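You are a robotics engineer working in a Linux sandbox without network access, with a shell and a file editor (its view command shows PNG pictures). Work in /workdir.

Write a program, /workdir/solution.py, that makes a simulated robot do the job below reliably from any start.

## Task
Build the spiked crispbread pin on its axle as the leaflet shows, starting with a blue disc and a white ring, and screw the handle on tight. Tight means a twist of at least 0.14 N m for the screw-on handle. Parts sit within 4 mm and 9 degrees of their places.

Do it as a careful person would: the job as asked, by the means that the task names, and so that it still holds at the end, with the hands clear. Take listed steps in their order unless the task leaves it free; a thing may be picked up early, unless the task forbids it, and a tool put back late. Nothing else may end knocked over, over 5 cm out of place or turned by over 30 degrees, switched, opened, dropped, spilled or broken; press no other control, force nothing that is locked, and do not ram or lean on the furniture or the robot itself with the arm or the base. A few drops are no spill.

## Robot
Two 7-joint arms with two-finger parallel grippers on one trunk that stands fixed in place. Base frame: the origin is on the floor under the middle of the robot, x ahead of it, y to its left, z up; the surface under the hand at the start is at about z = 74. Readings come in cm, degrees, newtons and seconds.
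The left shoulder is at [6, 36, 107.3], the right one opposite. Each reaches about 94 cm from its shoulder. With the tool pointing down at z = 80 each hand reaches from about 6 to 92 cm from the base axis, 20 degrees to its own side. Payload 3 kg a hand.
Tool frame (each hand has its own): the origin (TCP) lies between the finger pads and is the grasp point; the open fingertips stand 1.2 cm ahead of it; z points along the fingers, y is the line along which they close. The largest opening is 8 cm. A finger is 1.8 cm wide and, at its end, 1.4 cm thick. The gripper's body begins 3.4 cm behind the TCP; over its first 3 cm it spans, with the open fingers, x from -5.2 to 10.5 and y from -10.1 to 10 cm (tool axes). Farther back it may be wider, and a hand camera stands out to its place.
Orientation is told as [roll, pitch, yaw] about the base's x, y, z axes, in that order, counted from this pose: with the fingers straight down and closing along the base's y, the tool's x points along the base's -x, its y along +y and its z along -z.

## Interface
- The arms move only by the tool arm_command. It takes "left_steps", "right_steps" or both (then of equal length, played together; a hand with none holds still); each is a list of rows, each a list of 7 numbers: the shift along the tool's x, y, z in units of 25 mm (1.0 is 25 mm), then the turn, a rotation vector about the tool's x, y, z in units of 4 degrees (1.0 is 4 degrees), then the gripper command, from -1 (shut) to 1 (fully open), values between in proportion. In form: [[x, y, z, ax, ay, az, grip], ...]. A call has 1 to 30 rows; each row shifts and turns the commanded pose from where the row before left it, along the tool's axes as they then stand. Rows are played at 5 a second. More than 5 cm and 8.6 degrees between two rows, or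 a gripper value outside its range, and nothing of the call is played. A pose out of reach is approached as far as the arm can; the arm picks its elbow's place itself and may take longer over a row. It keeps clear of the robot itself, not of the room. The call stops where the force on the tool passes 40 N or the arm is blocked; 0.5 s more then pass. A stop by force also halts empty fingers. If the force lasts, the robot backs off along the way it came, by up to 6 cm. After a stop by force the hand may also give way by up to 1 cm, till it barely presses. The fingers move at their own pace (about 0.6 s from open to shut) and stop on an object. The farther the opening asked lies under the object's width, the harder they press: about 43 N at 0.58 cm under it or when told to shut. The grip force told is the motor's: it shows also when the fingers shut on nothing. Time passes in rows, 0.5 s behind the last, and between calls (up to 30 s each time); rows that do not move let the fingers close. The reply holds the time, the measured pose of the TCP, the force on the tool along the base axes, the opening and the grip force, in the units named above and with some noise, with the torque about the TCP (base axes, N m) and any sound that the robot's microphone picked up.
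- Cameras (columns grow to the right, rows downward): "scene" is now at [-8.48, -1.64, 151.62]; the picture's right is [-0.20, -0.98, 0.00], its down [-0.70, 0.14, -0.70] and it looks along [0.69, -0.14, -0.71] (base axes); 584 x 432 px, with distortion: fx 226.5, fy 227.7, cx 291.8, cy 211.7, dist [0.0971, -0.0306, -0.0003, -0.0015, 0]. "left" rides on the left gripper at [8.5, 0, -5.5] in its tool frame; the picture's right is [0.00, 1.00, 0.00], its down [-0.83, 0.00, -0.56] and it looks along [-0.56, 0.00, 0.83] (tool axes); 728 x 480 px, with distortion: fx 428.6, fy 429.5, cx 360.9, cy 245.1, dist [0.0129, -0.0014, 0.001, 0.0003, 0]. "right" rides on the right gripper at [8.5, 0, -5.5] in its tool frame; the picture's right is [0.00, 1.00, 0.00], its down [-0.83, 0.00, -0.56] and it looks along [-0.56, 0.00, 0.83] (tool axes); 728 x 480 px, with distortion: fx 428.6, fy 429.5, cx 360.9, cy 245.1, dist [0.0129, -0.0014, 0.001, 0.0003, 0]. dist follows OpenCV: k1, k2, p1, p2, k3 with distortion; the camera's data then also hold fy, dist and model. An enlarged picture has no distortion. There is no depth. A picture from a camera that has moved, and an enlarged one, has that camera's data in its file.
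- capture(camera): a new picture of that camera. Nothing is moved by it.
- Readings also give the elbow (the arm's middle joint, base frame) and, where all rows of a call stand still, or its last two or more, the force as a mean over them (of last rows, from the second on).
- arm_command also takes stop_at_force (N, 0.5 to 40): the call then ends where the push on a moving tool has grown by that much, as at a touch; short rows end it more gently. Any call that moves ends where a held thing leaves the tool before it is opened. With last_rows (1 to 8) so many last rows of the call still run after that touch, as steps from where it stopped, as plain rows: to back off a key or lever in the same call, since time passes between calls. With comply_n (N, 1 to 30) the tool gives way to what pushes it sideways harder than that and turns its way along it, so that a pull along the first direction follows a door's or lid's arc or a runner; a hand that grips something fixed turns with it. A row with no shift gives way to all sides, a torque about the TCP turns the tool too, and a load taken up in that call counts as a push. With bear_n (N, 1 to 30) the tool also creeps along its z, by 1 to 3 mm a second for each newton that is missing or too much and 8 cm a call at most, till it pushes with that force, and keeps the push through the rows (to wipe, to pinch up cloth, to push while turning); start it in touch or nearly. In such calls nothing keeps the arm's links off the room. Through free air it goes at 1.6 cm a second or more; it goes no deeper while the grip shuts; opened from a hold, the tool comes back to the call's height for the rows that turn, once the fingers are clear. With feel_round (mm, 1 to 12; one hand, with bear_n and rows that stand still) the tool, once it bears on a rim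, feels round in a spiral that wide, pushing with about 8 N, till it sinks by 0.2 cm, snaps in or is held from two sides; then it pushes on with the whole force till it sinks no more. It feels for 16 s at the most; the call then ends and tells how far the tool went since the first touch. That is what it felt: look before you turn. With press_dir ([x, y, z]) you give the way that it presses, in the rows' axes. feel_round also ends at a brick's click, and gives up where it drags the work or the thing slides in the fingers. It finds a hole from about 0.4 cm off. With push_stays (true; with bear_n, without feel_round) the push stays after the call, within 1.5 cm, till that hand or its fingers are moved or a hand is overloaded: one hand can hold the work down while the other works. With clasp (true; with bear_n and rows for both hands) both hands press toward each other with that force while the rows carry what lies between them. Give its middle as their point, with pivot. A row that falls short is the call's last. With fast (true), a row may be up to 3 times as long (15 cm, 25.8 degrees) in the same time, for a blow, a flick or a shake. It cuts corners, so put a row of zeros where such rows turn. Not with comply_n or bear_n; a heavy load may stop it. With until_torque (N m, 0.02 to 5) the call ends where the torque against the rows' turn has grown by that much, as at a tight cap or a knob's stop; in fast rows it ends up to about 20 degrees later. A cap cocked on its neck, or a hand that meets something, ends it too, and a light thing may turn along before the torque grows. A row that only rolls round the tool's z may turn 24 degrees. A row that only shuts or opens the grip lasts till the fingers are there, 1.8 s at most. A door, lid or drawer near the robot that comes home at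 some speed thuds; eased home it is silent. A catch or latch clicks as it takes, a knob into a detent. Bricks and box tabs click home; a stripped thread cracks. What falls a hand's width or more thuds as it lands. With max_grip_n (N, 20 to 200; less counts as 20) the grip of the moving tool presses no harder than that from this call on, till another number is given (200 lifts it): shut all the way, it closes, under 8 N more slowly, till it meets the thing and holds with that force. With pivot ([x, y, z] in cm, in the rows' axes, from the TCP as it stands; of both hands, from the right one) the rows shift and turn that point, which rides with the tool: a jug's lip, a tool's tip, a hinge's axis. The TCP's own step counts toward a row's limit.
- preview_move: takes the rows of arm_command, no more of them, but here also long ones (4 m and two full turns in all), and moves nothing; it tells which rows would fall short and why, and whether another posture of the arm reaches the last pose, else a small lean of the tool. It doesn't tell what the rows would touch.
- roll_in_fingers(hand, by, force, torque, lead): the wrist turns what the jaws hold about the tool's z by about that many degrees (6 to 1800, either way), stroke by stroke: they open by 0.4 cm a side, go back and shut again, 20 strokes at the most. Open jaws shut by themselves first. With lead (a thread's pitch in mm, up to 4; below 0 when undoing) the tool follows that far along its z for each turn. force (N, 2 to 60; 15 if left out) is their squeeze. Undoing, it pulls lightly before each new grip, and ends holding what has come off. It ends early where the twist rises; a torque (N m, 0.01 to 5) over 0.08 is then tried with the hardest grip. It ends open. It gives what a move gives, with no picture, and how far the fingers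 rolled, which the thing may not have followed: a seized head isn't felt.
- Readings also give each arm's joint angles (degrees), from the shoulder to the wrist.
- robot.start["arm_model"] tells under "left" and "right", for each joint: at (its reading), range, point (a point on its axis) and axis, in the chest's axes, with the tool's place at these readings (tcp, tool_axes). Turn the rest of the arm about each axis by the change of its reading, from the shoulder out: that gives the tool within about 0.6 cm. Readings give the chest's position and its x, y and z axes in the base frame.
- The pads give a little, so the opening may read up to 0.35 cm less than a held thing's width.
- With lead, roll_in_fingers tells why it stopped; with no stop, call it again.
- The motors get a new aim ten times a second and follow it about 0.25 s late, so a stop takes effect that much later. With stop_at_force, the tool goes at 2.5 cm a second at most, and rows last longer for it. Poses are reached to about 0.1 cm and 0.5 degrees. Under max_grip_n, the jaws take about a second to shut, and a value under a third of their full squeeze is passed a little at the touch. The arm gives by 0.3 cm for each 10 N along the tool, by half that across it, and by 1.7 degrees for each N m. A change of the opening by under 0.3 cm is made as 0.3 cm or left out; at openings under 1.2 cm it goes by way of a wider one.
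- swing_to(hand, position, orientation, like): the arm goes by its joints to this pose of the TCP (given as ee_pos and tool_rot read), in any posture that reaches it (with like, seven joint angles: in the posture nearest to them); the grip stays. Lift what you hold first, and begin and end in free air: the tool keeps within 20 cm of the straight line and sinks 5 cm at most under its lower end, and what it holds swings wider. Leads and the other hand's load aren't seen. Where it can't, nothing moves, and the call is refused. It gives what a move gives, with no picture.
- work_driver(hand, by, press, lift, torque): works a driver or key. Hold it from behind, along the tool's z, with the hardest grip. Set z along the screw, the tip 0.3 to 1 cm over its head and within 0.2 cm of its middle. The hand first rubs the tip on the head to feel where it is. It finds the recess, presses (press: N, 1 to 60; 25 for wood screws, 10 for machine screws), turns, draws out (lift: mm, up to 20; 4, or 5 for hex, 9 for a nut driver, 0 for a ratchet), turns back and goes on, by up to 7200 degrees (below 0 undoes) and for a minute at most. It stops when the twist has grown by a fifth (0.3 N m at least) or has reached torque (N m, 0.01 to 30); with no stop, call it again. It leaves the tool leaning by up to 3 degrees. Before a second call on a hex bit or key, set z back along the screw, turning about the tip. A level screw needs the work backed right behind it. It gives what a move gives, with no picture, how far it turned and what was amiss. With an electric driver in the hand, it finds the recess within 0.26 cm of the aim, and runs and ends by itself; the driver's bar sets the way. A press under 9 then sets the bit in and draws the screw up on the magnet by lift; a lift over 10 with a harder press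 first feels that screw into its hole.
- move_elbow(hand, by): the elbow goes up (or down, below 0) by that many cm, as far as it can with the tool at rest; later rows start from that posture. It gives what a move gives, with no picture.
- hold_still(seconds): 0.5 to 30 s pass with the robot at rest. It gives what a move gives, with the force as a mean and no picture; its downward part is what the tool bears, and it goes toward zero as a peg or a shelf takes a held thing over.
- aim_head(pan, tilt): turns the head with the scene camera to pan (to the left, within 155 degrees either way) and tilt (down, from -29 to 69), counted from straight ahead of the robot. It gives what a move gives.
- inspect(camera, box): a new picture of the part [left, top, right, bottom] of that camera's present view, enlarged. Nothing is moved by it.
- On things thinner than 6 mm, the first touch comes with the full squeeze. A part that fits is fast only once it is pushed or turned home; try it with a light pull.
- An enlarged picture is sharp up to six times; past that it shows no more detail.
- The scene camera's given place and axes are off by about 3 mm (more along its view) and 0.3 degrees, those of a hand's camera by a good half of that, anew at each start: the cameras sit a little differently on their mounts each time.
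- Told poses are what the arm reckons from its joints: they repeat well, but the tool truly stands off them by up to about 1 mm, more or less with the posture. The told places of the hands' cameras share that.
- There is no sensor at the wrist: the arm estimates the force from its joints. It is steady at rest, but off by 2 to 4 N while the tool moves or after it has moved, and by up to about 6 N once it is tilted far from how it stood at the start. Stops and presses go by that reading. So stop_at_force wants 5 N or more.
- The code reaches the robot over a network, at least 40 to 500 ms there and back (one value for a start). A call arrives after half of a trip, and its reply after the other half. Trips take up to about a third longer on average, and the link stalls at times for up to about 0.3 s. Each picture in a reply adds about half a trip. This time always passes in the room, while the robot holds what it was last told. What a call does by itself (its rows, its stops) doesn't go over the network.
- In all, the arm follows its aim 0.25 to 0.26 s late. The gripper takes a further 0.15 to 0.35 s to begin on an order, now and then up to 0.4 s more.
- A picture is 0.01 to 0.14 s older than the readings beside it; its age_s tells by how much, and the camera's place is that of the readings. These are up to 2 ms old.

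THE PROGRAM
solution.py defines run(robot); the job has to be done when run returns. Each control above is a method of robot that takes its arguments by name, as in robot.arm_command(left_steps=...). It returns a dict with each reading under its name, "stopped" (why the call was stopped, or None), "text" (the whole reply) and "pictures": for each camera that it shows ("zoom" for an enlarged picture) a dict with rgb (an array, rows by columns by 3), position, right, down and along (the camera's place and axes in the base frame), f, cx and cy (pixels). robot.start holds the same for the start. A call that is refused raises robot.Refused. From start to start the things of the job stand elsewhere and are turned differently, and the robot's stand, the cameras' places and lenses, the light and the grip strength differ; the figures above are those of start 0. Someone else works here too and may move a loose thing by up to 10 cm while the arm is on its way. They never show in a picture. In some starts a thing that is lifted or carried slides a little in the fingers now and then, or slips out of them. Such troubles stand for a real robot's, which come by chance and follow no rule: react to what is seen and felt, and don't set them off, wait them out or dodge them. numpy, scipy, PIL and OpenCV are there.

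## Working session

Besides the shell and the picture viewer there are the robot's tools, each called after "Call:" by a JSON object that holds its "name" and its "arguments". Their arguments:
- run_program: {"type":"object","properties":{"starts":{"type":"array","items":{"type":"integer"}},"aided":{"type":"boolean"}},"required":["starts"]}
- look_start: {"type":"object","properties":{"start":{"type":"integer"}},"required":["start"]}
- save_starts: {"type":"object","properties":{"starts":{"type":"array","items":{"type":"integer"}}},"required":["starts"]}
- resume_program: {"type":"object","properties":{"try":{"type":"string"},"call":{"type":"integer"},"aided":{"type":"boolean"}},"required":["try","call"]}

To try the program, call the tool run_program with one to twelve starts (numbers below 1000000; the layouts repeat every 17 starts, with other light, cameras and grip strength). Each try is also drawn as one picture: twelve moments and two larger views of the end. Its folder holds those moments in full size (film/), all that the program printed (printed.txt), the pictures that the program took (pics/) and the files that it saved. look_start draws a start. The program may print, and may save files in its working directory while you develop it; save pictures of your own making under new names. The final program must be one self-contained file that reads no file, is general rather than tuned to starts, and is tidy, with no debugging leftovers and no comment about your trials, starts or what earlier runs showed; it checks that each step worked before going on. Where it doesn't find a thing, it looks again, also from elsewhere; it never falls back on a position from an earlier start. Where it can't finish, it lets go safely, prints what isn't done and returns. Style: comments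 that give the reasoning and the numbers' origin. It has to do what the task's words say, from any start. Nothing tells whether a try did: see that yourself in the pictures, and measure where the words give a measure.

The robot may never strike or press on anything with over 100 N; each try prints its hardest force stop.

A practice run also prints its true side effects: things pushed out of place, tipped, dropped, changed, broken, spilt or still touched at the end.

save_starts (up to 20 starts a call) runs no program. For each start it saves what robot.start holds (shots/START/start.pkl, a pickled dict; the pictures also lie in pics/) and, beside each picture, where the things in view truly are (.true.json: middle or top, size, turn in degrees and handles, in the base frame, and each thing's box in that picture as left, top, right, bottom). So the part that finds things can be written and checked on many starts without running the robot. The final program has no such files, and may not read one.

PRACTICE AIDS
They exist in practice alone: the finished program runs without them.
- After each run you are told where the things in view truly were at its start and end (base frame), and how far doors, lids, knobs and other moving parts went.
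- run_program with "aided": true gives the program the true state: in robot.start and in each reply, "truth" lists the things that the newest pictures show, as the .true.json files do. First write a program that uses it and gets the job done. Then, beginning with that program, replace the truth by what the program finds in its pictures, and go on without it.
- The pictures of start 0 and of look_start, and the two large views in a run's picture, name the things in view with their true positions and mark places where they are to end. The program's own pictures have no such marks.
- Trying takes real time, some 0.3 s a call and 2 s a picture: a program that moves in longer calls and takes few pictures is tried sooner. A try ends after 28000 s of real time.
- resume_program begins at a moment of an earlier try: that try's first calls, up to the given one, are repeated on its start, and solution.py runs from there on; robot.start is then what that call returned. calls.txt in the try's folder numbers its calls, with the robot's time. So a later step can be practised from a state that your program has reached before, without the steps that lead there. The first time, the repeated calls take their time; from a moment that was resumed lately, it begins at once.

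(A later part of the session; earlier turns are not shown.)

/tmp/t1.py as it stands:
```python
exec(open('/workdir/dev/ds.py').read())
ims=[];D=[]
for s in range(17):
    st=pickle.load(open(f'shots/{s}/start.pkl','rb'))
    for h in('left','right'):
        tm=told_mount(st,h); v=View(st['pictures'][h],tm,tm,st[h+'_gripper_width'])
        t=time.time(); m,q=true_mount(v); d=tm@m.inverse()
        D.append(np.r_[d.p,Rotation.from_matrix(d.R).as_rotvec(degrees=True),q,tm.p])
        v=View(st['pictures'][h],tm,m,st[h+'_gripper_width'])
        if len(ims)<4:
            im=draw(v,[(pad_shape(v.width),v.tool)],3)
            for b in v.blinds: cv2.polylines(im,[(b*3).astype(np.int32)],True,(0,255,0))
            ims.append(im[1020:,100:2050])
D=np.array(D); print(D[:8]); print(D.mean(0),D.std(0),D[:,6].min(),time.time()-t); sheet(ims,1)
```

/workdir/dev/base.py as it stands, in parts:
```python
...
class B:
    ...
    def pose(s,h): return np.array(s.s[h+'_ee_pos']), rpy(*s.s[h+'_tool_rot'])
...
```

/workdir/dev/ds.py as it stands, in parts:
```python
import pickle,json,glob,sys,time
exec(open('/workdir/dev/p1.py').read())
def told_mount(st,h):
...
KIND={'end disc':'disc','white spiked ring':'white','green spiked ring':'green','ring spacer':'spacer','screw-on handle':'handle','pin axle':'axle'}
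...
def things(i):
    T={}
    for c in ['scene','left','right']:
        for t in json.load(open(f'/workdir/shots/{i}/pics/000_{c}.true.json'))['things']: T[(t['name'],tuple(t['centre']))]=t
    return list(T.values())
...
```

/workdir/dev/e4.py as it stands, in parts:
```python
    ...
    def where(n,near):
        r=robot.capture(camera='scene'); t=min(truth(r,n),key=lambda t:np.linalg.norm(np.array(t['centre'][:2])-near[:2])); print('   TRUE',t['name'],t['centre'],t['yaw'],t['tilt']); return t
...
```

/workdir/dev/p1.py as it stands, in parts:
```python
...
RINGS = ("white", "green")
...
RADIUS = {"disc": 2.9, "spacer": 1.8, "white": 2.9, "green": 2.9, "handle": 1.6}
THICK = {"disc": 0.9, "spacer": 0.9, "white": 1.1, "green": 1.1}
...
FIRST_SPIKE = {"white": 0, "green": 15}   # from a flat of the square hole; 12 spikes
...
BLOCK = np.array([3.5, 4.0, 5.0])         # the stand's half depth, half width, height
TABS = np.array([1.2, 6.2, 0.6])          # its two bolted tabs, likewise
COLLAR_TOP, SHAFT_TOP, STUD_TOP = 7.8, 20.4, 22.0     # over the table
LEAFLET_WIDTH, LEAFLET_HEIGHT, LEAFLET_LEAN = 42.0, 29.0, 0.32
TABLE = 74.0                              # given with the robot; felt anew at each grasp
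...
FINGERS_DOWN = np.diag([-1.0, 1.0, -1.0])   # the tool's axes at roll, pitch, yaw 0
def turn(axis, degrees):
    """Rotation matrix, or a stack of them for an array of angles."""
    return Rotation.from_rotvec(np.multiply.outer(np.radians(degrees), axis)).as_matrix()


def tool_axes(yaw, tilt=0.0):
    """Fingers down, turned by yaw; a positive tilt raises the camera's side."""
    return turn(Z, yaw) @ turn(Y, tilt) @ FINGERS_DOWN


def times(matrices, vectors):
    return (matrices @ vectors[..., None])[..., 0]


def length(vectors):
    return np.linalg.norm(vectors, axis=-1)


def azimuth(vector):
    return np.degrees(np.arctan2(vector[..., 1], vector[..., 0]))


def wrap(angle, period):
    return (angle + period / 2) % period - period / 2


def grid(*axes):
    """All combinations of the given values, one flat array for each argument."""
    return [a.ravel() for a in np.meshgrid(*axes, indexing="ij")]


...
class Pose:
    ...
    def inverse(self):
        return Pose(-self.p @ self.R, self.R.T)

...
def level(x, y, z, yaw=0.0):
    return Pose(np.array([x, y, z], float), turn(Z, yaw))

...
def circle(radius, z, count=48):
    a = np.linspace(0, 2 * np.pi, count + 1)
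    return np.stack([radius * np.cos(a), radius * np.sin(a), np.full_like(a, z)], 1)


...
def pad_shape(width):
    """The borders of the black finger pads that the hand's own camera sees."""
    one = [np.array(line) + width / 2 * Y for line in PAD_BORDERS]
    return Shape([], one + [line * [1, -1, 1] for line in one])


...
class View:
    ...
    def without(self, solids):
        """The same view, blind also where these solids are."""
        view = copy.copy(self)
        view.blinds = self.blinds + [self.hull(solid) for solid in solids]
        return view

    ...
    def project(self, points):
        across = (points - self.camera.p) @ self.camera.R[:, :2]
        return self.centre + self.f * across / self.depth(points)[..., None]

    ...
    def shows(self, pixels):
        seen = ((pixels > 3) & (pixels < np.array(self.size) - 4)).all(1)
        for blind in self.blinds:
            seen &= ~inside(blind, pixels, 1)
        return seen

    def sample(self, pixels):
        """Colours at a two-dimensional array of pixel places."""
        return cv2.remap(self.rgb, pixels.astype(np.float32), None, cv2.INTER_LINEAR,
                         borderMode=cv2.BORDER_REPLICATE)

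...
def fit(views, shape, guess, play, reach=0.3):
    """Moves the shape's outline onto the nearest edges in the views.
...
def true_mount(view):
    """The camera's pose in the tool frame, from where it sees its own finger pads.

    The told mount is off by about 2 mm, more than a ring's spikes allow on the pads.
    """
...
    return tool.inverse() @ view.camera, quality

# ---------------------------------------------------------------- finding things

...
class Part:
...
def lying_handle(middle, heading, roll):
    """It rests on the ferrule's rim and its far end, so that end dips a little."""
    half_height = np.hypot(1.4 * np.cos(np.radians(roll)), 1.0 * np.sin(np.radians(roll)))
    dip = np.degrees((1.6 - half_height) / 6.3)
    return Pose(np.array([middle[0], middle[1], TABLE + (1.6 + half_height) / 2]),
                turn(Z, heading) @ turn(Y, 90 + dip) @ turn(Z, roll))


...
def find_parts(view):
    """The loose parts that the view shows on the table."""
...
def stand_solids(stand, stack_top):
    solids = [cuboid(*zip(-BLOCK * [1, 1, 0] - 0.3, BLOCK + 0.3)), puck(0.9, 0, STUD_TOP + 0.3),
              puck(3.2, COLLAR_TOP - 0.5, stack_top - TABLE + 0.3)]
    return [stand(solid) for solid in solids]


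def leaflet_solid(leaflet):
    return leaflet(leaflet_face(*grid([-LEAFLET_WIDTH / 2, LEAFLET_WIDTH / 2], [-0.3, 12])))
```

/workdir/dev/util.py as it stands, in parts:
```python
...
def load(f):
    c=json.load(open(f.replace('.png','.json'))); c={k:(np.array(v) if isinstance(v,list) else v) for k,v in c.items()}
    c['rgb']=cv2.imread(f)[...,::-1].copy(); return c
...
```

```bash
cd /workdir
python3 - <<'E'
s=open('/workdir/dev/p1.py').read()
a=s.index('    guesses = [view.tool + view.camera.R'); b=s.index('# ---------------------------------------------------------------- finding things')
s=s[:a]+'''    pads = pad_shape(view.width)
    corners = np.vstack(pads.creases).reshape(2, -1, 3)
    black = view.tool((0.85 * corners + 0.15 * corners.mean(1, keepdims=True)).reshape(-1, 3))
    shifts = np.stack(grid(*[np.linspace(-0.7, 0.7, 21)] * 3), 1)
    darkest = shifts[view.sample(view.project(black + shifts[:, None])).mean((1, 2)).argmin()]
    unblinded = copy.copy(view)
    unblinded.blinds = []
    tool, quality = fit([unblinded], pads, view.tool + darkest, [0.5] * 3 + [0.25] * 3, 0.25)
    return tool.inverse() @ view.camera, quality

'''+s[b:]
open('/workdir/dev/p1.py','w').write(s)
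E
python3 /tmp/t1.py | tail -1
cat > dev/p2.py <<'E'

# ---------------------------------------------------------------- the arms and the room

# The arm as spheres, checked against pictures of it. The wrist's: (toward the robot's
# middle, back along the forearm, radius). The others: (x, y, z in the tool frame, radius),
# a finger's y counted from its pad.
WRIST_SPHERES = [(-1, 0, 5), (2.5, 0, 5.3), (5.5, 0, 5.3), (8.3, 0, 5.2), (9, 6, 4.2),
                 (9, 10, 3.7), (8, 14, 3.7), (5, 18, 5), (0, 22, 6), (0, 28, 6)]
HAND_SPHERES = ([(0, 0, -back, 4.7) for back in (12, 15, 18, 21, 24)]
                + [(0, y, z, r) for y in np.linspace(-8.3, 8.3, 9) for z, r in ((-5.6, 2.4), (-8.6, 2.8))]
                + [(-3.8, 0, -5.9, 2.1), (-3.8, 0, -7.6, 2.1), (9.2, 0, -6.4, 1.8), (6.5, 0, -7.8, 1.2),
                   (0, 7.2, -12.5, 3.2), (0, -7.2, -12.5, 3.2)])
FINGER_SPHERES = ([(x, 0.7, z, 0.75) for x in (-0.3, 0.3) for z in (0.45, -0.4)]
                  + [(0, 1.6, -1.8, 1.1), (0, 2, -3, 1.1)])
BODY = np.s_[..., :len(WRIST_SPHERES) + len(HAND_SPHERES)]
SWIVELS = (0, 25, -25, 50)      # third joint: swings the elbow, and the thick wrist with it

FINGER_TIP = 1.2                # ahead of the TCP
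TRAVEL = TABLE + 31             # TCP height of swings: what it holds stays over the stud
HOVER = 7.0                     # there the camera's axis meets the tool's
LEAST_ROOM, ROOMY = 0.5, 3.0    # clearance that will just do, and that is plenty


class Arm:
    """Kinematics of one arm. Every method takes a whole batch of postures."""

    def __init__(self, name, start):
        model = start["arm_model"][name]
        chest = Pose(np.array(start["chest position"]), np.array(start["chest axes"]).T)
        self.side = 1 if name == "left" else -1
        self.zero, self.limits = np.array(model["at"]), np.array(model["range"])
        self.points, self.axes = chest(np.array(model["point"])), np.array(model["axis"]) @ chest.R.T
        self.axes /= length(self.axes)[:, None]
        axes = Rotation.from_matrix(np.array(model["tool_axes"]).T).as_matrix()
        self.tool = chest @ Pose(np.array(model["tcp"]), axes)
        self.shoulder = self.points[0]

    def forward(self, q):
        """TCP, tool axes, and a point on and the direction of each joint's axis."""
        R, shift = np.tile(np.eye(3), (len(q), 1, 1)), np.zeros((len(q), 3))
        points, axes = [], []
        for i in range(7):
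            points.append(R @ self.points[i] + shift)
            axes.append(R @ self.axes[i])
            R = R @ turn(self.axes[i], q[:, i] - self.zero[i])
            shift = points[-1] - R @ self.points[i]
        return R @ self.tool.p + shift, R @ self.tool.R, np.stack(points, 1), np.stack(axes, 1)

    def solve(self, p, R, q, rounds=4, free=np.ones(7)):
        """The postures nearest to q that reach the poses, and which of them the joints allow."""
        for _ in range(rounds):
            tcp, axes, points, lines = self.forward(q)
            twist = Rotation.from_matrix(R @ axes.transpose(0, 2, 1)).as_rotvec()
            error = np.hstack([(p - tcp) / 100, 0.3 * twist])
            effect = np.concatenate([np.cross(lines, tcp[:, None] - points) / 100, 0.3 * lines], 2) * free[:, None]
            damped = effect.transpose(0, 2, 1) @ effect + 1e-5 * np.eye(6)
            step = np.degrees(times(effect, np.linalg.solve(damped, error[..., None])[..., 0]))
            q = q + step / np.maximum(1, abs(step).max(1, keepdims=True) / 25)
            q[:, 3] = np.maximum(q[:, 3], 30)       # the elbow is straight at about 27 degrees
        allowed = ((q > self.limits[:, 0] + 6) & (q < self.limits[:, 1] - 6)).all(1) & (q[:, 3] > 36)
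        return q, allowed & (length(error) < 1e-3)

    def posture(self, p, R, swivel):
        """Elbow-up postures for the poses, with the third joint at swivel."""
        q = np.tile([0, 35.0, 0, 85, 0, 60, 0], (len(p), 1))
        heading = -self.side * azimuth(p - self.shoulder)
        yaw = azimuth(R[:, :, 1]) - 90
        middle = self.limits[6].mean()
        q[:, 0], q[:, 2] = heading - 0.7 * swivel, swivel
        q[:, 6] = middle + wrap(heading + self.side * yaw - middle, 360)
        free = np.array([1, 1, 0, 1, 1, 1, 1])
        q, _ = self.solve(p, R, q, 11, free)
        q[:, 6] = middle + wrap(q[:, 6] - middle, 360)
        q, allowed = self.solve(p, R, q, 2, free)
        return q, allowed & (self.side * p[:, 1] > -20)     # the other arm is parked beyond that

    def spheres(self, q, width):
        tcp, axes, points, lines = self.forward(q)
        wrist, inward = points[:, 5], -self.side * lines[:, 5]
        back = lines[:, 4] * np.sign((lines[:, 4] * (points[:, 3] - wrist)).sum(1))[:, None]
        on_wrist = np.stack([wrist + a * inward + b * back for a, b, _ in WRIST_SPHERES], 1)
        on_tool = np.array(HAND_SPHERES + [(x, way * (width / 2 + y), z, r)
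                                           for way in (-1, 1) for x, y, z, r in FINGER_SPHERES])
        centres = np.concatenate([on_wrist, tcp[:, None] + on_tool[:, :3] @ axes.transpose(0, 2, 1)], 1)
        return centres, np.append([r for _, _, r in WRIST_SPHERES], on_tool[:, 3])


def outside(*gaps):
    """Signed distance to a solid, from the signed distances to its pairs of faces."""
    gaps = np.stack(gaps, -1)
    return length(np.maximum(gaps, 0)) + np.minimum(gaps.max(-1), 0)


def footprint(kind, pose):
    """Middles of the upright cylinders of RADIUS[kind] that cover a part, and its top."""
    if kind == "handle":
        return pose(np.outer([-3, -1, 1, 2.5], Z)), pose.p[2] + 1.6 + 2 * abs(pose.R[2, 2])
    return pose.p[None], pose.p[2] + THICK[kind] / 2


class Room:
    """What is known of the things on the table."""

    def __init__(self):
        self.stand = self.leaflet = None
        self.stack_top = TABLE + COLLAR_TOP
        self.parts = []

    def to_fixtures(self, points):
        """Distance to the stand with what is on it, and to the leaflet."""
        x, y, z = np.moveaxis(self.stand.inverse()(points), -1, 0)
        r, top = np.hypot(x, y), self.stack_top - TABLE
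        gaps = [outside(abs(x) - a, abs(y) - b, z - c) for a, b, c in (BLOCK, TABS)]
        gaps += [outside(r - 0.7, z - STUD_TOP), outside(r - 1.6, z - COLLAR_TOP),
                 outside(r - 2.9, z - top, COLLAR_TOP - z) + 99 * (top < COLLAR_TOP + 0.1)]
        x, y, z = np.moveaxis(self.leaflet.inverse()(points), -1, 0)
        gaps.append(outside((LEAFLET_LEAN * z - x) / np.hypot(1, LEAFLET_LEAN),
                            abs(y) - LEAFLET_WIDTH / 2, z - LEAFLET_HEIGHT))
        return np.min(gaps, 0)

    def to_parts(self, points, but):
        gap = np.full(points.shape[:-1], 99.0)
        for part in self.parts:
            if part is not but:
                middles, top = footprint(part.kind, part.pose)
                for middle in middles:
                    gap = np.minimum(gap, outside(length((points - middle)[..., :2]) - RADIUS[part.kind],
                                                  points[..., 2] - top))
        return gap

    def clearance(self, arm, q, width, but=None):
        """Room round each posture. Loose parts are light and seen closely, so their gap counts double."""
        centres, radii = arm.spheres(q, width)
        gap = np.minimum(self.to_fixtures(centres) - radii, 2 * (self.to_parts(centres, but) - radii))
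        over_table = (centres[..., 2] - radii)[BODY].min(1) > TABLE + 0.5
        return np.where(over_table, np.minimum(gap.min(1), ROOMY), -1)

    def rate(self, arm, p, R, width, but):
        """Tries each tool pose with each swivel: pose index, posture and clearance of those that reach."""
        index, swivel = grid(np.flatnonzero(length((p - arm.shoulder)[:, :2]) < 94), SWIVELS)
        if not len(index):
            return index, np.zeros((0, 7)), np.zeros(0)
        q, allowed = arm.posture(p[index], R[index], swivel)
        room = np.where(allowed, self.clearance(arm, q, width, but), -1)
        return index[room > LEAST_ROOM], q[room > LEAST_ROOM], room[room > LEAST_ROOM]

    def follow(self, arm, q, shift, width, but):
        """Postures after a straight move of the tool, and the least clearance on the way."""
        p, R = arm.forward(q)[:2]
        room = np.full(len(q), ROOMY)
        for share in np.linspace(0, 1, int(length(shift).max() / 2.5) + 2)[1:]:
            q, allowed = arm.solve(p + share * shift, R, q)
            room = np.minimum(room, np.where(allowed, self.clearance(arm, q, width, but), -1))
        return q, room

    def way_up(self, arm, q, width, but):
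        """Leaves the table straight up; beyond HOVER it may draw in toward the shoulder,
        as the reach is shorter up there. Returns the postures at the top and the clearance."""
        q, low_room = self.follow(arm, q, HOVER * Z, width, but)
        p = arm.forward(q)[0]
        inward = (arm.shoulder - p) * [1, 1, 0]
        rise = np.outer(np.maximum(TRAVEL - p[:, 2], 0), Z)
        straight, room = self.follow(arm, q, rise, width, but)
        drawn_in, other_room = self.follow(arm, q, rise + 6 * inward / length(inward)[:, None], width, but)
        better = other_room > room + 0.2
        return np.where(better[:, None], drawn_in, straight), np.minimum(low_room, np.where(better, other_room, room))

    def swing_room(self, arm, q_from, q_to, width):
        """Clearance of a swing that turns all joints evenly, for the arm and what it may hold."""
        q = np.linspace(q_from, q_to, 25)
        held = arm.forward(q)[0] - 3 * Z
        return min(self.clearance(arm, q, width).min(), self.to_fixtures(held).min() - 3)

    def hide_fixtures(self, view):
        return view.without(stand_solids(self.stand, self.stack_top) + [leaflet_solid(self.leaflet)])

    def note(self, view):
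        """Takes over the parts that the view shows and forgets those that it should show but doesn't."""
        view = self.hide_fixtures(view)
        seen = []
        for new in find_parts(view):
            known = [part for part in self.parts if length(part.pose.p - new.pose.p) < 2.5]
            same = next((part for part in known if part.kind == new.kind), None)
            if same and (new.distance < same.distance + 10 or length(same.pose.p - new.pose.p) > 0.8):
                same.pose, same.distance = new.pose, new.distance
            seen.append(same or new)
            self.parts = [part for part in self.parts if part not in known] + seen[-1:]
        self.parts = [part for part in self.parts if part in seen
                      or not view.shows(view.project(circle(RADIUS[part.kind], 0) + part.pose.p)).all()]
        return seen

# ---------------------------------------------------------------- planning


@dataclass
class Way:
    """How a hand gets down to a pose: it swings to the entry posture, then moves straight."""
    hand: "Hand"
    goal: Pose
    entry: np.ndarray
    room: float
    merit: float
    shift: np.ndarray = None    # of a drag


def strain(q):
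    """Cost of a posture, in cm of clearance: a swivelled elbow, a nearly straight elbow,
    or a straight wrist, where its two rolling joints line up and spin."""
    return abs(q[:, 2]) / 100 + np.clip((50 - q[:, 3]) / 30, 0, 1) + np.clip((18 - abs(q[:, 5])) / 12, 0, 1.5)


def find_way(room, hands, p, R, cost, width, but=None):
    """The best way to one of the tool poses, or None."""
    ways = []
    for hand in hands:
        index, q, gap = room.rate(hand.arm, p, R, width, but)
        price = cost[index] + strain(q) + length(p[index] - hand.arm.shoulder) / 100
        best = np.argsort(price - gap)[:24]
        if len(best):
            entry, up_gap = room.way_up(hand.arm, q[best], width, but)
            for i, top, least in zip(best, entry, np.minimum(gap[best], up_gap)):
                if least > LEAST_ROOM:
                    ways.append(Way(hand, Pose(p[index[i]], R[index[i]]), top, least, least - price[i]))
    return max(ways, key=lambda way: way.merit, default=None)


def is_standing(pose):
    return pose.R[2, 2] > 0.9


def opening(kind):
    """Wide enough for a part seen 3 mm wrong, narrow enough to get between its neighbours."""
    return 4.6 if kind == "handle" else 2 * RADIUS[kind] + 1.2


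def tip_drop(tilt):
    """How far the fingertips' rounded corners (0.65 cm from their middle) reach under the TCP."""
    return 0.95 * np.cos(np.radians(tilt)) + 0.65 * abs(np.sin(np.radians(tilt))) + 0.25


def grasps(kind, pose, only_to_move=False):
    """Tool poses (points, axes, cost) from which the part can go on to the axle."""
    if kind != "handle":
        # A ring is held by two spikes on each pad, so the jaws close midway between spikes.
        yaw = np.arange(0, 360, 30) + azimuth(pose.R[:, 0]) + FIRST_SPIKE.get(kind, 0) + 15
        if kind not in RINGS:
            yaw = np.arange(0, 360, 15)
        p = np.tile([*pose.p[:2], TABLE + FINGER_TIP + 0.1], (len(yaw), 1))
        return p, tool_axes(yaw), abs(wrap(yaw, 360)) / 400
    if is_standing(pose):
        # By its flats and deep, for a straight hold: the top ends 1 cm short of the palm.
        yaw = azimuth(pose.R[:, 0]) + np.array([0, 180])
        return np.tile(pose(1.1 * Z), (2, 1)), tool_axes(yaw), abs(wrap(yaw, 360)) / 400
    # Taken at 45 degrees near its top, the handle stands upright with the tool at -45 degrees;
    # the hand's body and its camera then clear the table by about 1 cm.
    end, tilt, along = grid([0], [45], [2.0])
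    if only_to_move:
        end, tilt, along = grid([0, 180], [0, -15, 15, 30, 42], [0, -1.5, 1.5, 2.5])
    p = pose(np.outer(along, Z))
    p[:, 2] = np.maximum(p[:, 2], TABLE + tip_drop(tilt) + 0.2)
    return p, tool_axes(azimuth(pose.R[:, 2]) + end, tilt), abs(tilt) / 100 + abs(along) / 10


def ease_of_grasp(room, hands, kind, poses, but):
    """For each pose that the part might lie in, the clearance of its best grasp."""
    sets = [grasps(kind, pose) for pose in poses]
    owner = np.concatenate([np.full(len(p), i) for i, (p, _, _) in enumerate(sets)])
    p, R = (np.concatenate([one[k] for one in sets]) for k in (0, 1))
    ease = np.full(len(poses), -1.0)
    for hand in hands:
        index, q, gap = room.rate(hand.arm, p, R, opening(kind), but)
        np.maximum.at(ease, owner[index], gap - strain(q))
    return ease


def free_spots(room, but, count=8):
    """Places on the table, in easy reach, with the most room round them."""
    x, y = grid(np.arange(42, 66, 3), np.arange(-39, 40, 3))
    spots = np.stack([x, y, np.full(len(x), TABLE + 0.5)], 1)
    gap = np.minimum(np.minimum(room.to_parts(spots, but), room.to_fixtures(spots) - 6), 13)
    merit = gap - length(spots - [52, 0, TABLE]) / 20
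    chosen = []
    for i in np.argsort(-merit):
        if gap[i] > 4.5 and len(chosen) < count and all(length(spots[i] - spot) > 7 for spot in chosen):
            chosen.append(spots[i])
    return chosen


def drag_contacts(part):
    """Tool poses (points, axes, cost) that set one open finger on top of the part."""
    yaw, tilt, finger = grid(np.arange(0, 360, 15), [0, -15, 15, 30, 42, 50], [-1, 1])
    # Rolled by 7 degrees, the idle finger passes 1.1 cm higher, over the other parts.
    R = tool_axes(yaw, tilt) @ turn(X, 7 * finger)
    corner = np.stack([-0.75 * np.sign(tilt), 5.2 * finger, np.full(len(yaw), 1.1)], 1)
    top = part.pose.p + (1.4 if part.kind == "handle" else THICK[part.kind] / 2) * Z
    # Beside the hole, where the fingertip can't wedge, and on the side that faces the robot or the open.
    offsets = [0 * X] if part.kind == "handle" else list(circle(1.25, 0, 8)[:-1])
    p = np.concatenate([top + offset - times(R, corner) for offset in offsets])
    return p, np.tile(R, (len(offsets), 1, 1)), np.tile(abs(tilt) / 80, len(offsets))


def find_drag(room, goal_room, hands, builders, part):
    """The best straight drag to where the part can be grasped in goal_room, or None."""
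    heading, far = grid(np.arange(0, 360, 15), [4, 7, 10, 13, 17, 21])
    shifts = far[:, None] * turn(Z, heading)[:, :, 0]
    path = footprint(part.kind, part.pose)[0] + np.linspace(0.1, 1, 19)[:, None, None, None] * shifts[:, None]
    path[..., 2] = TABLE + 0.4
    to_fixtures = room.to_fixtures(path).min((0, 2)) - RADIUS[part.kind]
    to_parts = room.to_parts(path - 0.3 * Z, part).min((0, 2)) - RADIUS[part.kind]
    # Brushing another loose part aside does no harm, but is a last resort.
    cost = far / 15 + np.clip(0.5 - to_parts, 0, None) * 2
    if part.kind == "handle":
        cost += length(np.cross(shifts, part.pose.R[:, 2])) / far       # sideways it may roll over
    open_way = np.flatnonzero((to_fixtures > 0.3) & (to_parts > -1.2) & (path[-1, :, 0, 0] < part.pose.p[0] + 2))
    if not len(open_way):
        return None
    ease = ease_of_grasp(goal_room, builders, part.kind, [part.pose + shift for shift in shifts[open_way]], part)
    cost[open_way] += (ROOMY - ease) / 2
    useful = sorted(open_way[ease > 1], key=lambda i: cost[i])[:12]
    p, R, contact_cost = drag_contacts(part)
    ways = []
    for hand in hands:
        index, q, gap = room.rate(hand.arm, p, R, 8, part)
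        price = contact_cost[index] + strain(q)
        best = np.argsort(price - gap)[:150]
        if not len(best) or not useful:
            continue
        entry, up_gap = room.way_up(hand.arm, q[best], 8, part)
        for i in useful:
            end, drag_gap = room.follow(hand.arm, q[best], shifts[i], 8, part)
            least = np.min([gap[best], up_gap, drag_gap, room.follow(hand.arm, end, HOVER * Z, 8, part)[1]], 0)
            merit = np.where(least > LEAST_ROOM, least - price[best] - cost[i], -np.inf)
            k = merit.argmax()
            if least[k] > LEAST_ROOM:
                goal = Pose(p[index[best[k]]], R[index[best[k]]])
                ways.append(Way(hand, goal, entry[k], least[k], merit[k], shifts[i]))
    return max(ways, key=lambda way: way.merit, default=None)
E
cat > dev/plan_test.py <<'E'
exec(open('/workdir/dev/ds.py').read()); exec(open('/workdir/dev/p2.py').read())
from types import SimpleNamespace as NS
LF={0:(24.1,2,-3),1:(23.3,-5,-2),2:(22.5,-.3,-4.5),3:(21.4,7,1),4:(22.8,6.3,-3),5:(24.4,-4,2),6:(24.4,-5,2.5),7:(23.5,3,-2),8:(24.1,-2.4,-2),9:(20.4,2,-5.5),10:(21.1,-2,-.5),11:(22.1,8,-3),12:(23.9,-10.3,2.5),13:(22.8,1.6,6.5),14:(24.9,0,-1),15:(22.7,-1.3,-2.5),16:(24.2,9.7,0)}
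def setup(s):
    st=pickle.load(open(f'/workdir/shots/{s}/start.pkl','rb')); T=things(s); r=Room()
    for t in T:
        k=KIND[t['name']]; c=t['centre']
        if k=='axle': r.stand=level(c[0],c[1],74)
        else: r.parts.append(Part(k,lying_handle(c,t['yaw'],0) if k=='handle' else level(*c,t['yaw']),30))
    r.leaflet=level(r.stand.p[0]+LF[s][0],r.stand.p[1]+LF[s][1],74,LF[s][2])
    return r,[NS(name=h,arm=Arm(h,st)) for h in('left','right')]
def desc(w):
    if not w: return 'NONE'
    e=Rotation.from_matrix(w.goal.R@FINGERS_DOWN).as_euler('xyz',degrees=True)
    return f'{w.hand.name[0]} room {w.room:.1f} m {w.merit:.1f} rpy {np.round(e)} q3 {w.entry[2]:.0f}'+(f' shift {w.shift[:2]}' if w.shift is not None else '')
if __name__=='__main__':
  for s in map(int,sys.argv[1:]):
    r,H=setup(s); full=copy.copy(r); full.stack_top=94.7
    B=[h for h in H if length((r.stand.p-h.arm.shoulder)[:2])<76]
    print(s,len(r.parts),[h.name for h in B])
    for rnd in range(3):
      left=[]
      for p in sorted(r.parts,key=lambda p:p.pose.p[0]):
        w=find_way(full,B,*grasps(p.kind,p.pose),opening(p.kind),p)
        if w and w.room>1.2: continue
        t=time.time(); out=f'  {p.kind} {(p.pose.p-r.stand.p)[:2]} '
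        w=find_way(r,H,*grasps(p.kind,p.pose,True),opening(p.kind),p)
        if w and w.room>1.2:
            sp=free_spots(r,p); po=[Pose(np.r_[x[:2],p.pose.p[2]],turn(Z,a)@p.pose.R) for x in sp for a in range(0,360,45)]; e=ease_of_grasp(full,B,p.kind,po,p)
            out+='carry '+desc(w)+f' to {po[e.argmax()].p[:2]} {e.max():.1f}'; p.pose=po[e.argmax()]
        else:
            d=find_drag(r,full,H,B,p); out+='drag '+desc(d)+(' (carry: '+desc(w)+')' if w else '')
            if d: p.pose=p.pose+d.shift
            else: left.append(p)
        print(out,f'{time.time()-t:.0f}s',flush=True)
      if not left: break
E
(python3 dev/plan_test.py 0 1 2 3 4 5 6 7 > /tmp/a.txt 2>&1 & OMP_NUM_THREADS=1 python3 dev/plan_test.py 8 9 10 11 12 13 14 15 16 > /tmp/b.txt 2>&1; wait); cat /tmp/a.txt /tmp/b.txt
```

```text
[-0.01 -0.01  0.    0.02 -0.   -0.01  1.    8.51  0.   -5.53] [0.15 0.14 0.16 0.09 0.01 0.06 0.01 0.03 0.03 0.02] 0.972027972027972 0.036849260330200195
0 14 ['right']
  spacer [5.6 7.4] drag l room 2.6 m 0.0 rpy [ -7.  42. 105.] q3 -8 shift [-6.06  3.5 ] 4s
  disc [ 8.3 18.5] carry l room 3.0 m 1.9 rpy [0. 0. 0.] q3 0 to [45.  9.] 3.0 1s
  spacer [11.5 -9.4] drag r room 3.0 m 2.2 rpy [  7. -15. 120.] q3 0 shift [-4.95 -4.95] 4s
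  green [16.7  2.9] drag NONE 2s
  spacer [-0.46 10.9 ] carry l room 1.3 m 0.4 rpy [ 0.  0. 60.] q3 -0 to [ 42. -12.] 2.5 1s
  green [16.7  2.9] drag NONE 2s
  green [16.7  2.9] drag NONE 2s
1 14 ['left', 'right']
  disc [13.8  3.3] drag r room 3.0 m 2.0 rpy [  -7.  -15. -135.] q3 -0 shift [-3.5   6.06] 7s
2 14 ['left', 'right']
  spacer [11.8  0.6] drag r room 3.0 m 1.8 rpy [  7.  15. -30.] q3 -1 shift [-1.81  6.76] 7s
  handle [15.4 -5.9] carry r room 2.6 m 1.5 rpy [-0. 15. -5.] q3 -0 to [ 42. -33.] 3.0 0s
3 14 ['left', 'right']
  spacer [-8.3 -2.1] drag l room 3.0 m 2.7 rpy [ -7.   0. -15.] q3 -2 shift [-3.46  2.  ] (carry: r room 0.9 m -0.2 rpy [  0.   0. 165.] q3 0) 7s
  handle [  8.8 -20.7] carry r room 3.0 m 2.2 rpy [  0.   0. 126.] q3 0 to [42. -9.] 3.0 0s
  white [13.6 10.4] drag l room 3.0 m 2.2 rpy [  -7.   15. -165.] q3 2 shift [-4.95  4.95] 5s
  disc [ 20.2 -34.1] drag r room 3.0 m 2.0 rpy [  7.  30. 150.] q3 7 shift [-7.  0.] 4s
4 14 ['left', 'right']
  white [ 2.2 -9.2] drag r room 3.0 m 2.7 rpy [  7.   0. 120.] q3 0 shift [-2.83 -2.83] (carry: r room 0.8 m -0.2 rpy [  0.   0. 119.] q3 -0) 5s
  spacer [8.4 1.6] drag l room 2.2 m 0.8 rpy [ -7.  15. 165.] q3 33 shift [ 0. 10.] 5s
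  spacer [10.1 -6.8] drag r room 3.0 m 2.2 rpy [ -7. -15. -15.] q3 4 shift [-2.83 -2.83] (carry: r room 0.7 m -0.7 rpy [0. 0. 0.] q3 61) 5s
  disc [ 21.4 -33.8] drag r room 3.0 m 2.7 rpy [ 7.  0. 90.] q3 0 shift [-4.  0.] 3s
5 14 ['left', 'right']
  white [ 8.1 -0.3] drag NONE 2s
  handle [10.5  9. ] carry l room 3.0 m 2.0 rpy [   0.  -15. -136.] q3 -0 to [45. 24.] 3.0 0s
  spacer [18.  -0.5] carry r room 2.4 m 1.3 rpy [0. 0. 0.] q3 -34 to [63. 39.] 3.0 1s
  white [ 8.1 -0.3] drag r room 2.8 m 1.0 rpy [  7.  30. -45.] q3 -1 shift [0. 7.] 5s
6 14 ['left']
  handle [-12.8 -39.4] carry r room 3.0 m 2.4 rpy [ 0.  0. 30.] q3 0 to [42.  0.] 3.0 0s
  spacer [ -4.5 -36.4] carry r room 3.0 m 2.3 rpy [0. 0. 0.] q3 0 to [ 51. -15.] 3.0 1s
  spacer [ 7.  -9.4] carry r room 2.3 m 0.6 rpy [  0.   0. -15.] q3 33 to [51. 39.] 2.7 1s
  white [ 12.4 -22.1] drag r room 3.0 m 1.6 rpy [  7.   0. 120.] q3 0 shift [-21.   0.] 2s
  disc [13.2 41.2] drag l room 3.0 m 2.7 rpy [  7.   0. 120.] q3 -0 shift [-2.83  2.83] 3s
  green [13.5 21. ] drag l room 3.0 m 2.7 rpy [  -7.    0. -105.] q3 0 shift [-2.    3.46] 3s
  spacer [ 17. -14.] drag NONE 2s
  spacer [ 17. -14.] drag NONE 2s
  spacer [ 17. -14.] drag NONE 2s
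7 14 ['right']
  green [-13.9  34.8] carry l room 3.0 m 2.2 rpy [ 0.  0. -7.] q3 50 to [ 42. -24.] 2.5 0s
  spacer [ 7.1 18.5] carry l room 3.0 m 2.2 rpy [0. 0. 0.] q3 -0 to [54. 15.] 3.0 1s
  handle [12.5  7.3] carry l room 3.0 m 1.5 rpy [  0.  42. 114.] q3 -11 to [ 48. -39.] 3.0 0s
  green [13.7 -4.8] drag r room 3.0 m 1.9 rpy [ -7.  15. -45.] q3 -0 shift [ -0. -13.] 4s
  green [14.7 18.1] drag l room 3.0 m 2.2 rpy [  -7.    0. -135.] q3 0 shift [-10.   0.] 6s
  white [ 20.5 -24.4] drag r room 3.0 m 2.7 rpy [ -7.   0. -75.] q3 0 shift [-4.  0.] 3s
8 14 ['left', 'right']
  spacer [11.6  1.4] drag l room 2.8 m 1.3 rpy [ -7.  15. 180.] q3 37 shift [-2.59  9.66] 8s
  handle [17.7 14. ] carry l room 3.0 m 1.9 rpy [  0. -15. -46.] q3 -4 to [54. 30.] 3.0 0s
9 14 ['left', 'right']
  handle [-15.5  -5.4] carry r room 3.0 m 2.3 rpy [  0. -15. 134.] q3 -7 to [45. 24.] 3.0 0s
  spacer [11.9 -4.8] drag r room 3.0 m 1.9 rpy [ -7.  30. -60.] q3 -1 shift [-3.5  -6.06] 6s
10 14 ['left', 'right']
  white [12.3  8. ] drag l room 3.0 m 2.3 rpy [  -7.   15. -165.] q3 3 shift [-1.04  3.86] (carry: l room 0.6 m -0.9 rpy [ 0.  0. -3.] q3 64) 5s
  handle [13.2 -5.3] drag r room 3.0 m 0.7 rpy [  7. -15. 120.] q3 -1 shift [-18.19 -10.5 ] (carry: r room 1.2 m -0.2 rpy [  0.  15. 168.] q3 34) 1s
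11 14 ['left', 'right']
  white [  0.9 -10.1] drag r room 3.0 m 2.7 rpy [  7.   0. 120.] q3 0 shift [-2.83 -2.83] (carry: r room 1.2 m 0.2 rpy [ 0.  0. 74.] q3 0) 5s
  green [ 11.  -10.5] drag r room 3.0 m 2.5 rpy [ -7.   0. -30.] q3 0 shift [-2.83 -2.83] 4s
  green [13.6 25.4] drag l room 3.0 m 2.7 rpy [ -7.   0. -75.] q3 -0 shift [-2.    3.46] 3s
  handle [ 15.2 -29.6] carry r room 3.0 m 1.8 rpy [   0.   30. -117.] q3 -4 to [ 42. -12.] 3.0 0s
12 14 ['left', 'right']
  white [-23.8 -14.7] drag l room 3.0 m 2.5 rpy [ -7.   0. 180.] q3 1 shift [-1.81  6.76] 6s
  handle [10.2 -8.4] carry r room 3.0 m 2.0 rpy [ 0. 30.  7.] q3 0 to [42. 15.] 3.0 0s
  green [12.1  5.2] carry l room 1.7 m 0.4 rpy [  0.   0. -10.] q3 61 to [57. 18.] 3.0 1s
  spacer [16.7 -2.9] carry r room 1.8 m 0.8 rpy [0. 0. 0.] q3 -34 to [ 60. -33.] 3.0 2s
13 14 ['left', 'right']
  handle [ 10.7 -17.2] carry r room 3.0 m 2.2 rpy [   0.    0. -178.] q3 0 to [ 57. -33.] 3.0 0s
14 14 ['left', 'right']
  white [ 9.4 -2.7] drag r room 3.0 m 1.8 rpy [ -7. -15.  15.] q3 39 shift [-0. -7.] 6s
  handle [  9.6 -25.8] carry r room 3.0 m 2.3 rpy [0. 0. 8.] q3 -0 to [57. 27.] 3.0 0s
  spacer [19.1 -6.6] drag r room 3.0 m 2.4 rpy [-7.  0.  0.] q3 1 shift [-1.81 -6.76] 6s
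15 14 ['left', 'right']
  handle [7.6 5.8] carry r room 2.5 m 0.7 rpy [ -0.  30. -29.] q3 -1 to [42. 24.] 3.0 0s
  green [12.7 -5.6] drag r room 3.0 m 2.1 rpy [ -7.  15. -15.] q3 -0 shift [-3.5  -6.06] 5s
  spacer [17.3  1.1] carry r room 1.9 m 0.7 rpy [ 0.  0. 15.] q3 -34 to [60. 36.] 3.0 2s
16 14 ['left', 'right']
  spacer [11.7  7.2] drag l room 2.8 m 1.9 rpy [ -7.  15. 180.] q3 2 shift [-3.5   6.06] 5s
  spacer [13.6 33. ] drag l room 3.0 m 2.7 rpy [ -7.   0. -60.] q3 -0 shift [-2.    3.46] 4s
  green [14.  20.8] drag l room 3.0 m 2.7 rpy [ 7.  0. 60.] q3 0 shift [-2.83  2.83] 3s
  green [14.7 -1. ] drag NONE 4s
  green [14.7 -1. ] drag NONE 4s
  green [14.7 -1. ] drag NONE 4s
```

```bash
cd /workdir && python3 - <<'E'
s=open('/workdir/dev/p2.py').read()
a=s.index('    open_way = np.flatnonzero'); b=s.index('    p, R, contact_cost = drag_contacts')
s=s[:a]+'''    ease = ease_of_grasp(goal_room, builders, part.kind, [part.pose + shift for shift in shifts], part)
    # A drag that doesn't get there by itself must at least bring the part nearer to such a place.
    goals = np.vstack([shifts[ease > 1], (free_spots(room, part, 1) or [room.stand.p]) - part.pose.p])
    left = length(shifts[:, None] - goals).min(1)
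    cost += np.where(ease > 1, (ROOMY - ease) / 2, 2 + left / 4)
    possible = (to_fixtures > 0.3) & (to_parts > -1.2) & (left < length(goals).min() - 2)
    useful = sorted(np.flatnonzero(possible), key=lambda i: cost[i])[:16]
'''+s[b:]
open('/workdir/dev/p2.py','w').write(s)
E
export OMP_NUM_THREADS=1; (python3 dev/plan_test.py 0 5 > /tmp/a.txt 2>&1 & python3 dev/plan_test.py 6 16 > /tmp/b.txt 2>&1; wait); cat /tmp/a.txt /tmp/b.txt
```

```text
0 14 ['right']
  spacer [5.6 7.4] drag l room 2.6 m 0.0 rpy [ -7.  42. 105.] q3 -8 shift [-6.06  3.5 ] 8s
  disc [ 8.3 18.5] carry l room 3.0 m 1.9 rpy [0. 0. 0.] q3 0 to [45.  9.] 3.0 1s
  spacer [11.5 -9.4] drag r room 3.0 m 2.2 rpy [  7. -15. 120.] q3 0 shift [-4.95 -4.95] 5s
  green [16.7  2.9] drag r room 0.8 m -4.9 rpy [   7.   42. -150.] q3 61 shift [-5.   -8.66] 3s
5 14 ['left', 'right']
  white [ 8.1 -0.3] drag r room 1.5 m -0.0 rpy [   7.   15. -165.] q3 7 shift [  6.5  -11.26] 7s
  handle [10.5  9. ] carry l room 3.0 m 2.0 rpy [   0.  -15. -136.] q3 -0 to [45. 24.] 3.0 0s
  spacer [18.  -0.5] carry r room 2.4 m 1.3 rpy [0. 0. 0.] q3 -34 to [63. 39.] 3.0 1s
6 14 ['left']
  handle [-12.8 -39.4] carry r room 3.0 m 2.4 rpy [ 0.  0. 30.] q3 0 to [42.  0.] 3.0 0s
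  spacer [ -4.5 -36.4] carry r room 3.0 m 2.3 rpy [0. 0. 0.] q3 0 to [ 51. -15.] 3.0 1s
  spacer [ 7.  -9.4] carry r room 2.3 m 0.6 rpy [  0.   0. -15.] q3 33 to [51. 39.] 2.7 1s
  white [ 12.4 -22.1] drag r room 3.0 m 1.6 rpy [  7.   0. 120.] q3 0 shift [-21.   0.] 5s
  disc [13.2 41.2] drag l room 3.0 m 2.7 rpy [  7.   0. 120.] q3 -0 shift [-2.83  2.83] 4s
  green [13.5 21. ] drag l room 3.0 m 2.7 rpy [  -7.    0. -105.] q3 0 shift [-2.    3.46] 4s
  spacer [ 17. -14.] drag r room 3.0 m -8.2 rpy [  7.  30. 165.] q3 6 shift [-18.19 -10.5 ] 5s
16 14 ['left', 'right']
  spacer [11.7  7.2] drag l room 2.8 m 1.9 rpy [ -7.  15. 180.] q3 2 shift [-3.5   6.06] 8s
  spacer [13.6 33. ] drag l room 3.0 m 2.7 rpy [ -7.   0. -60.] q3 -0 shift [-2.    3.46] 5s
  green [14.  20.8] drag l room 3.0 m 2.7 rpy [ 7.  0. 60.] q3 0 shift [-2.83  2.83] 5s
  green [14.7 -1. ] drag r room 1.7 m -3.7 rpy [   7.   30. -150.] q3 32 shift [-1.81 -6.76] 6s
```

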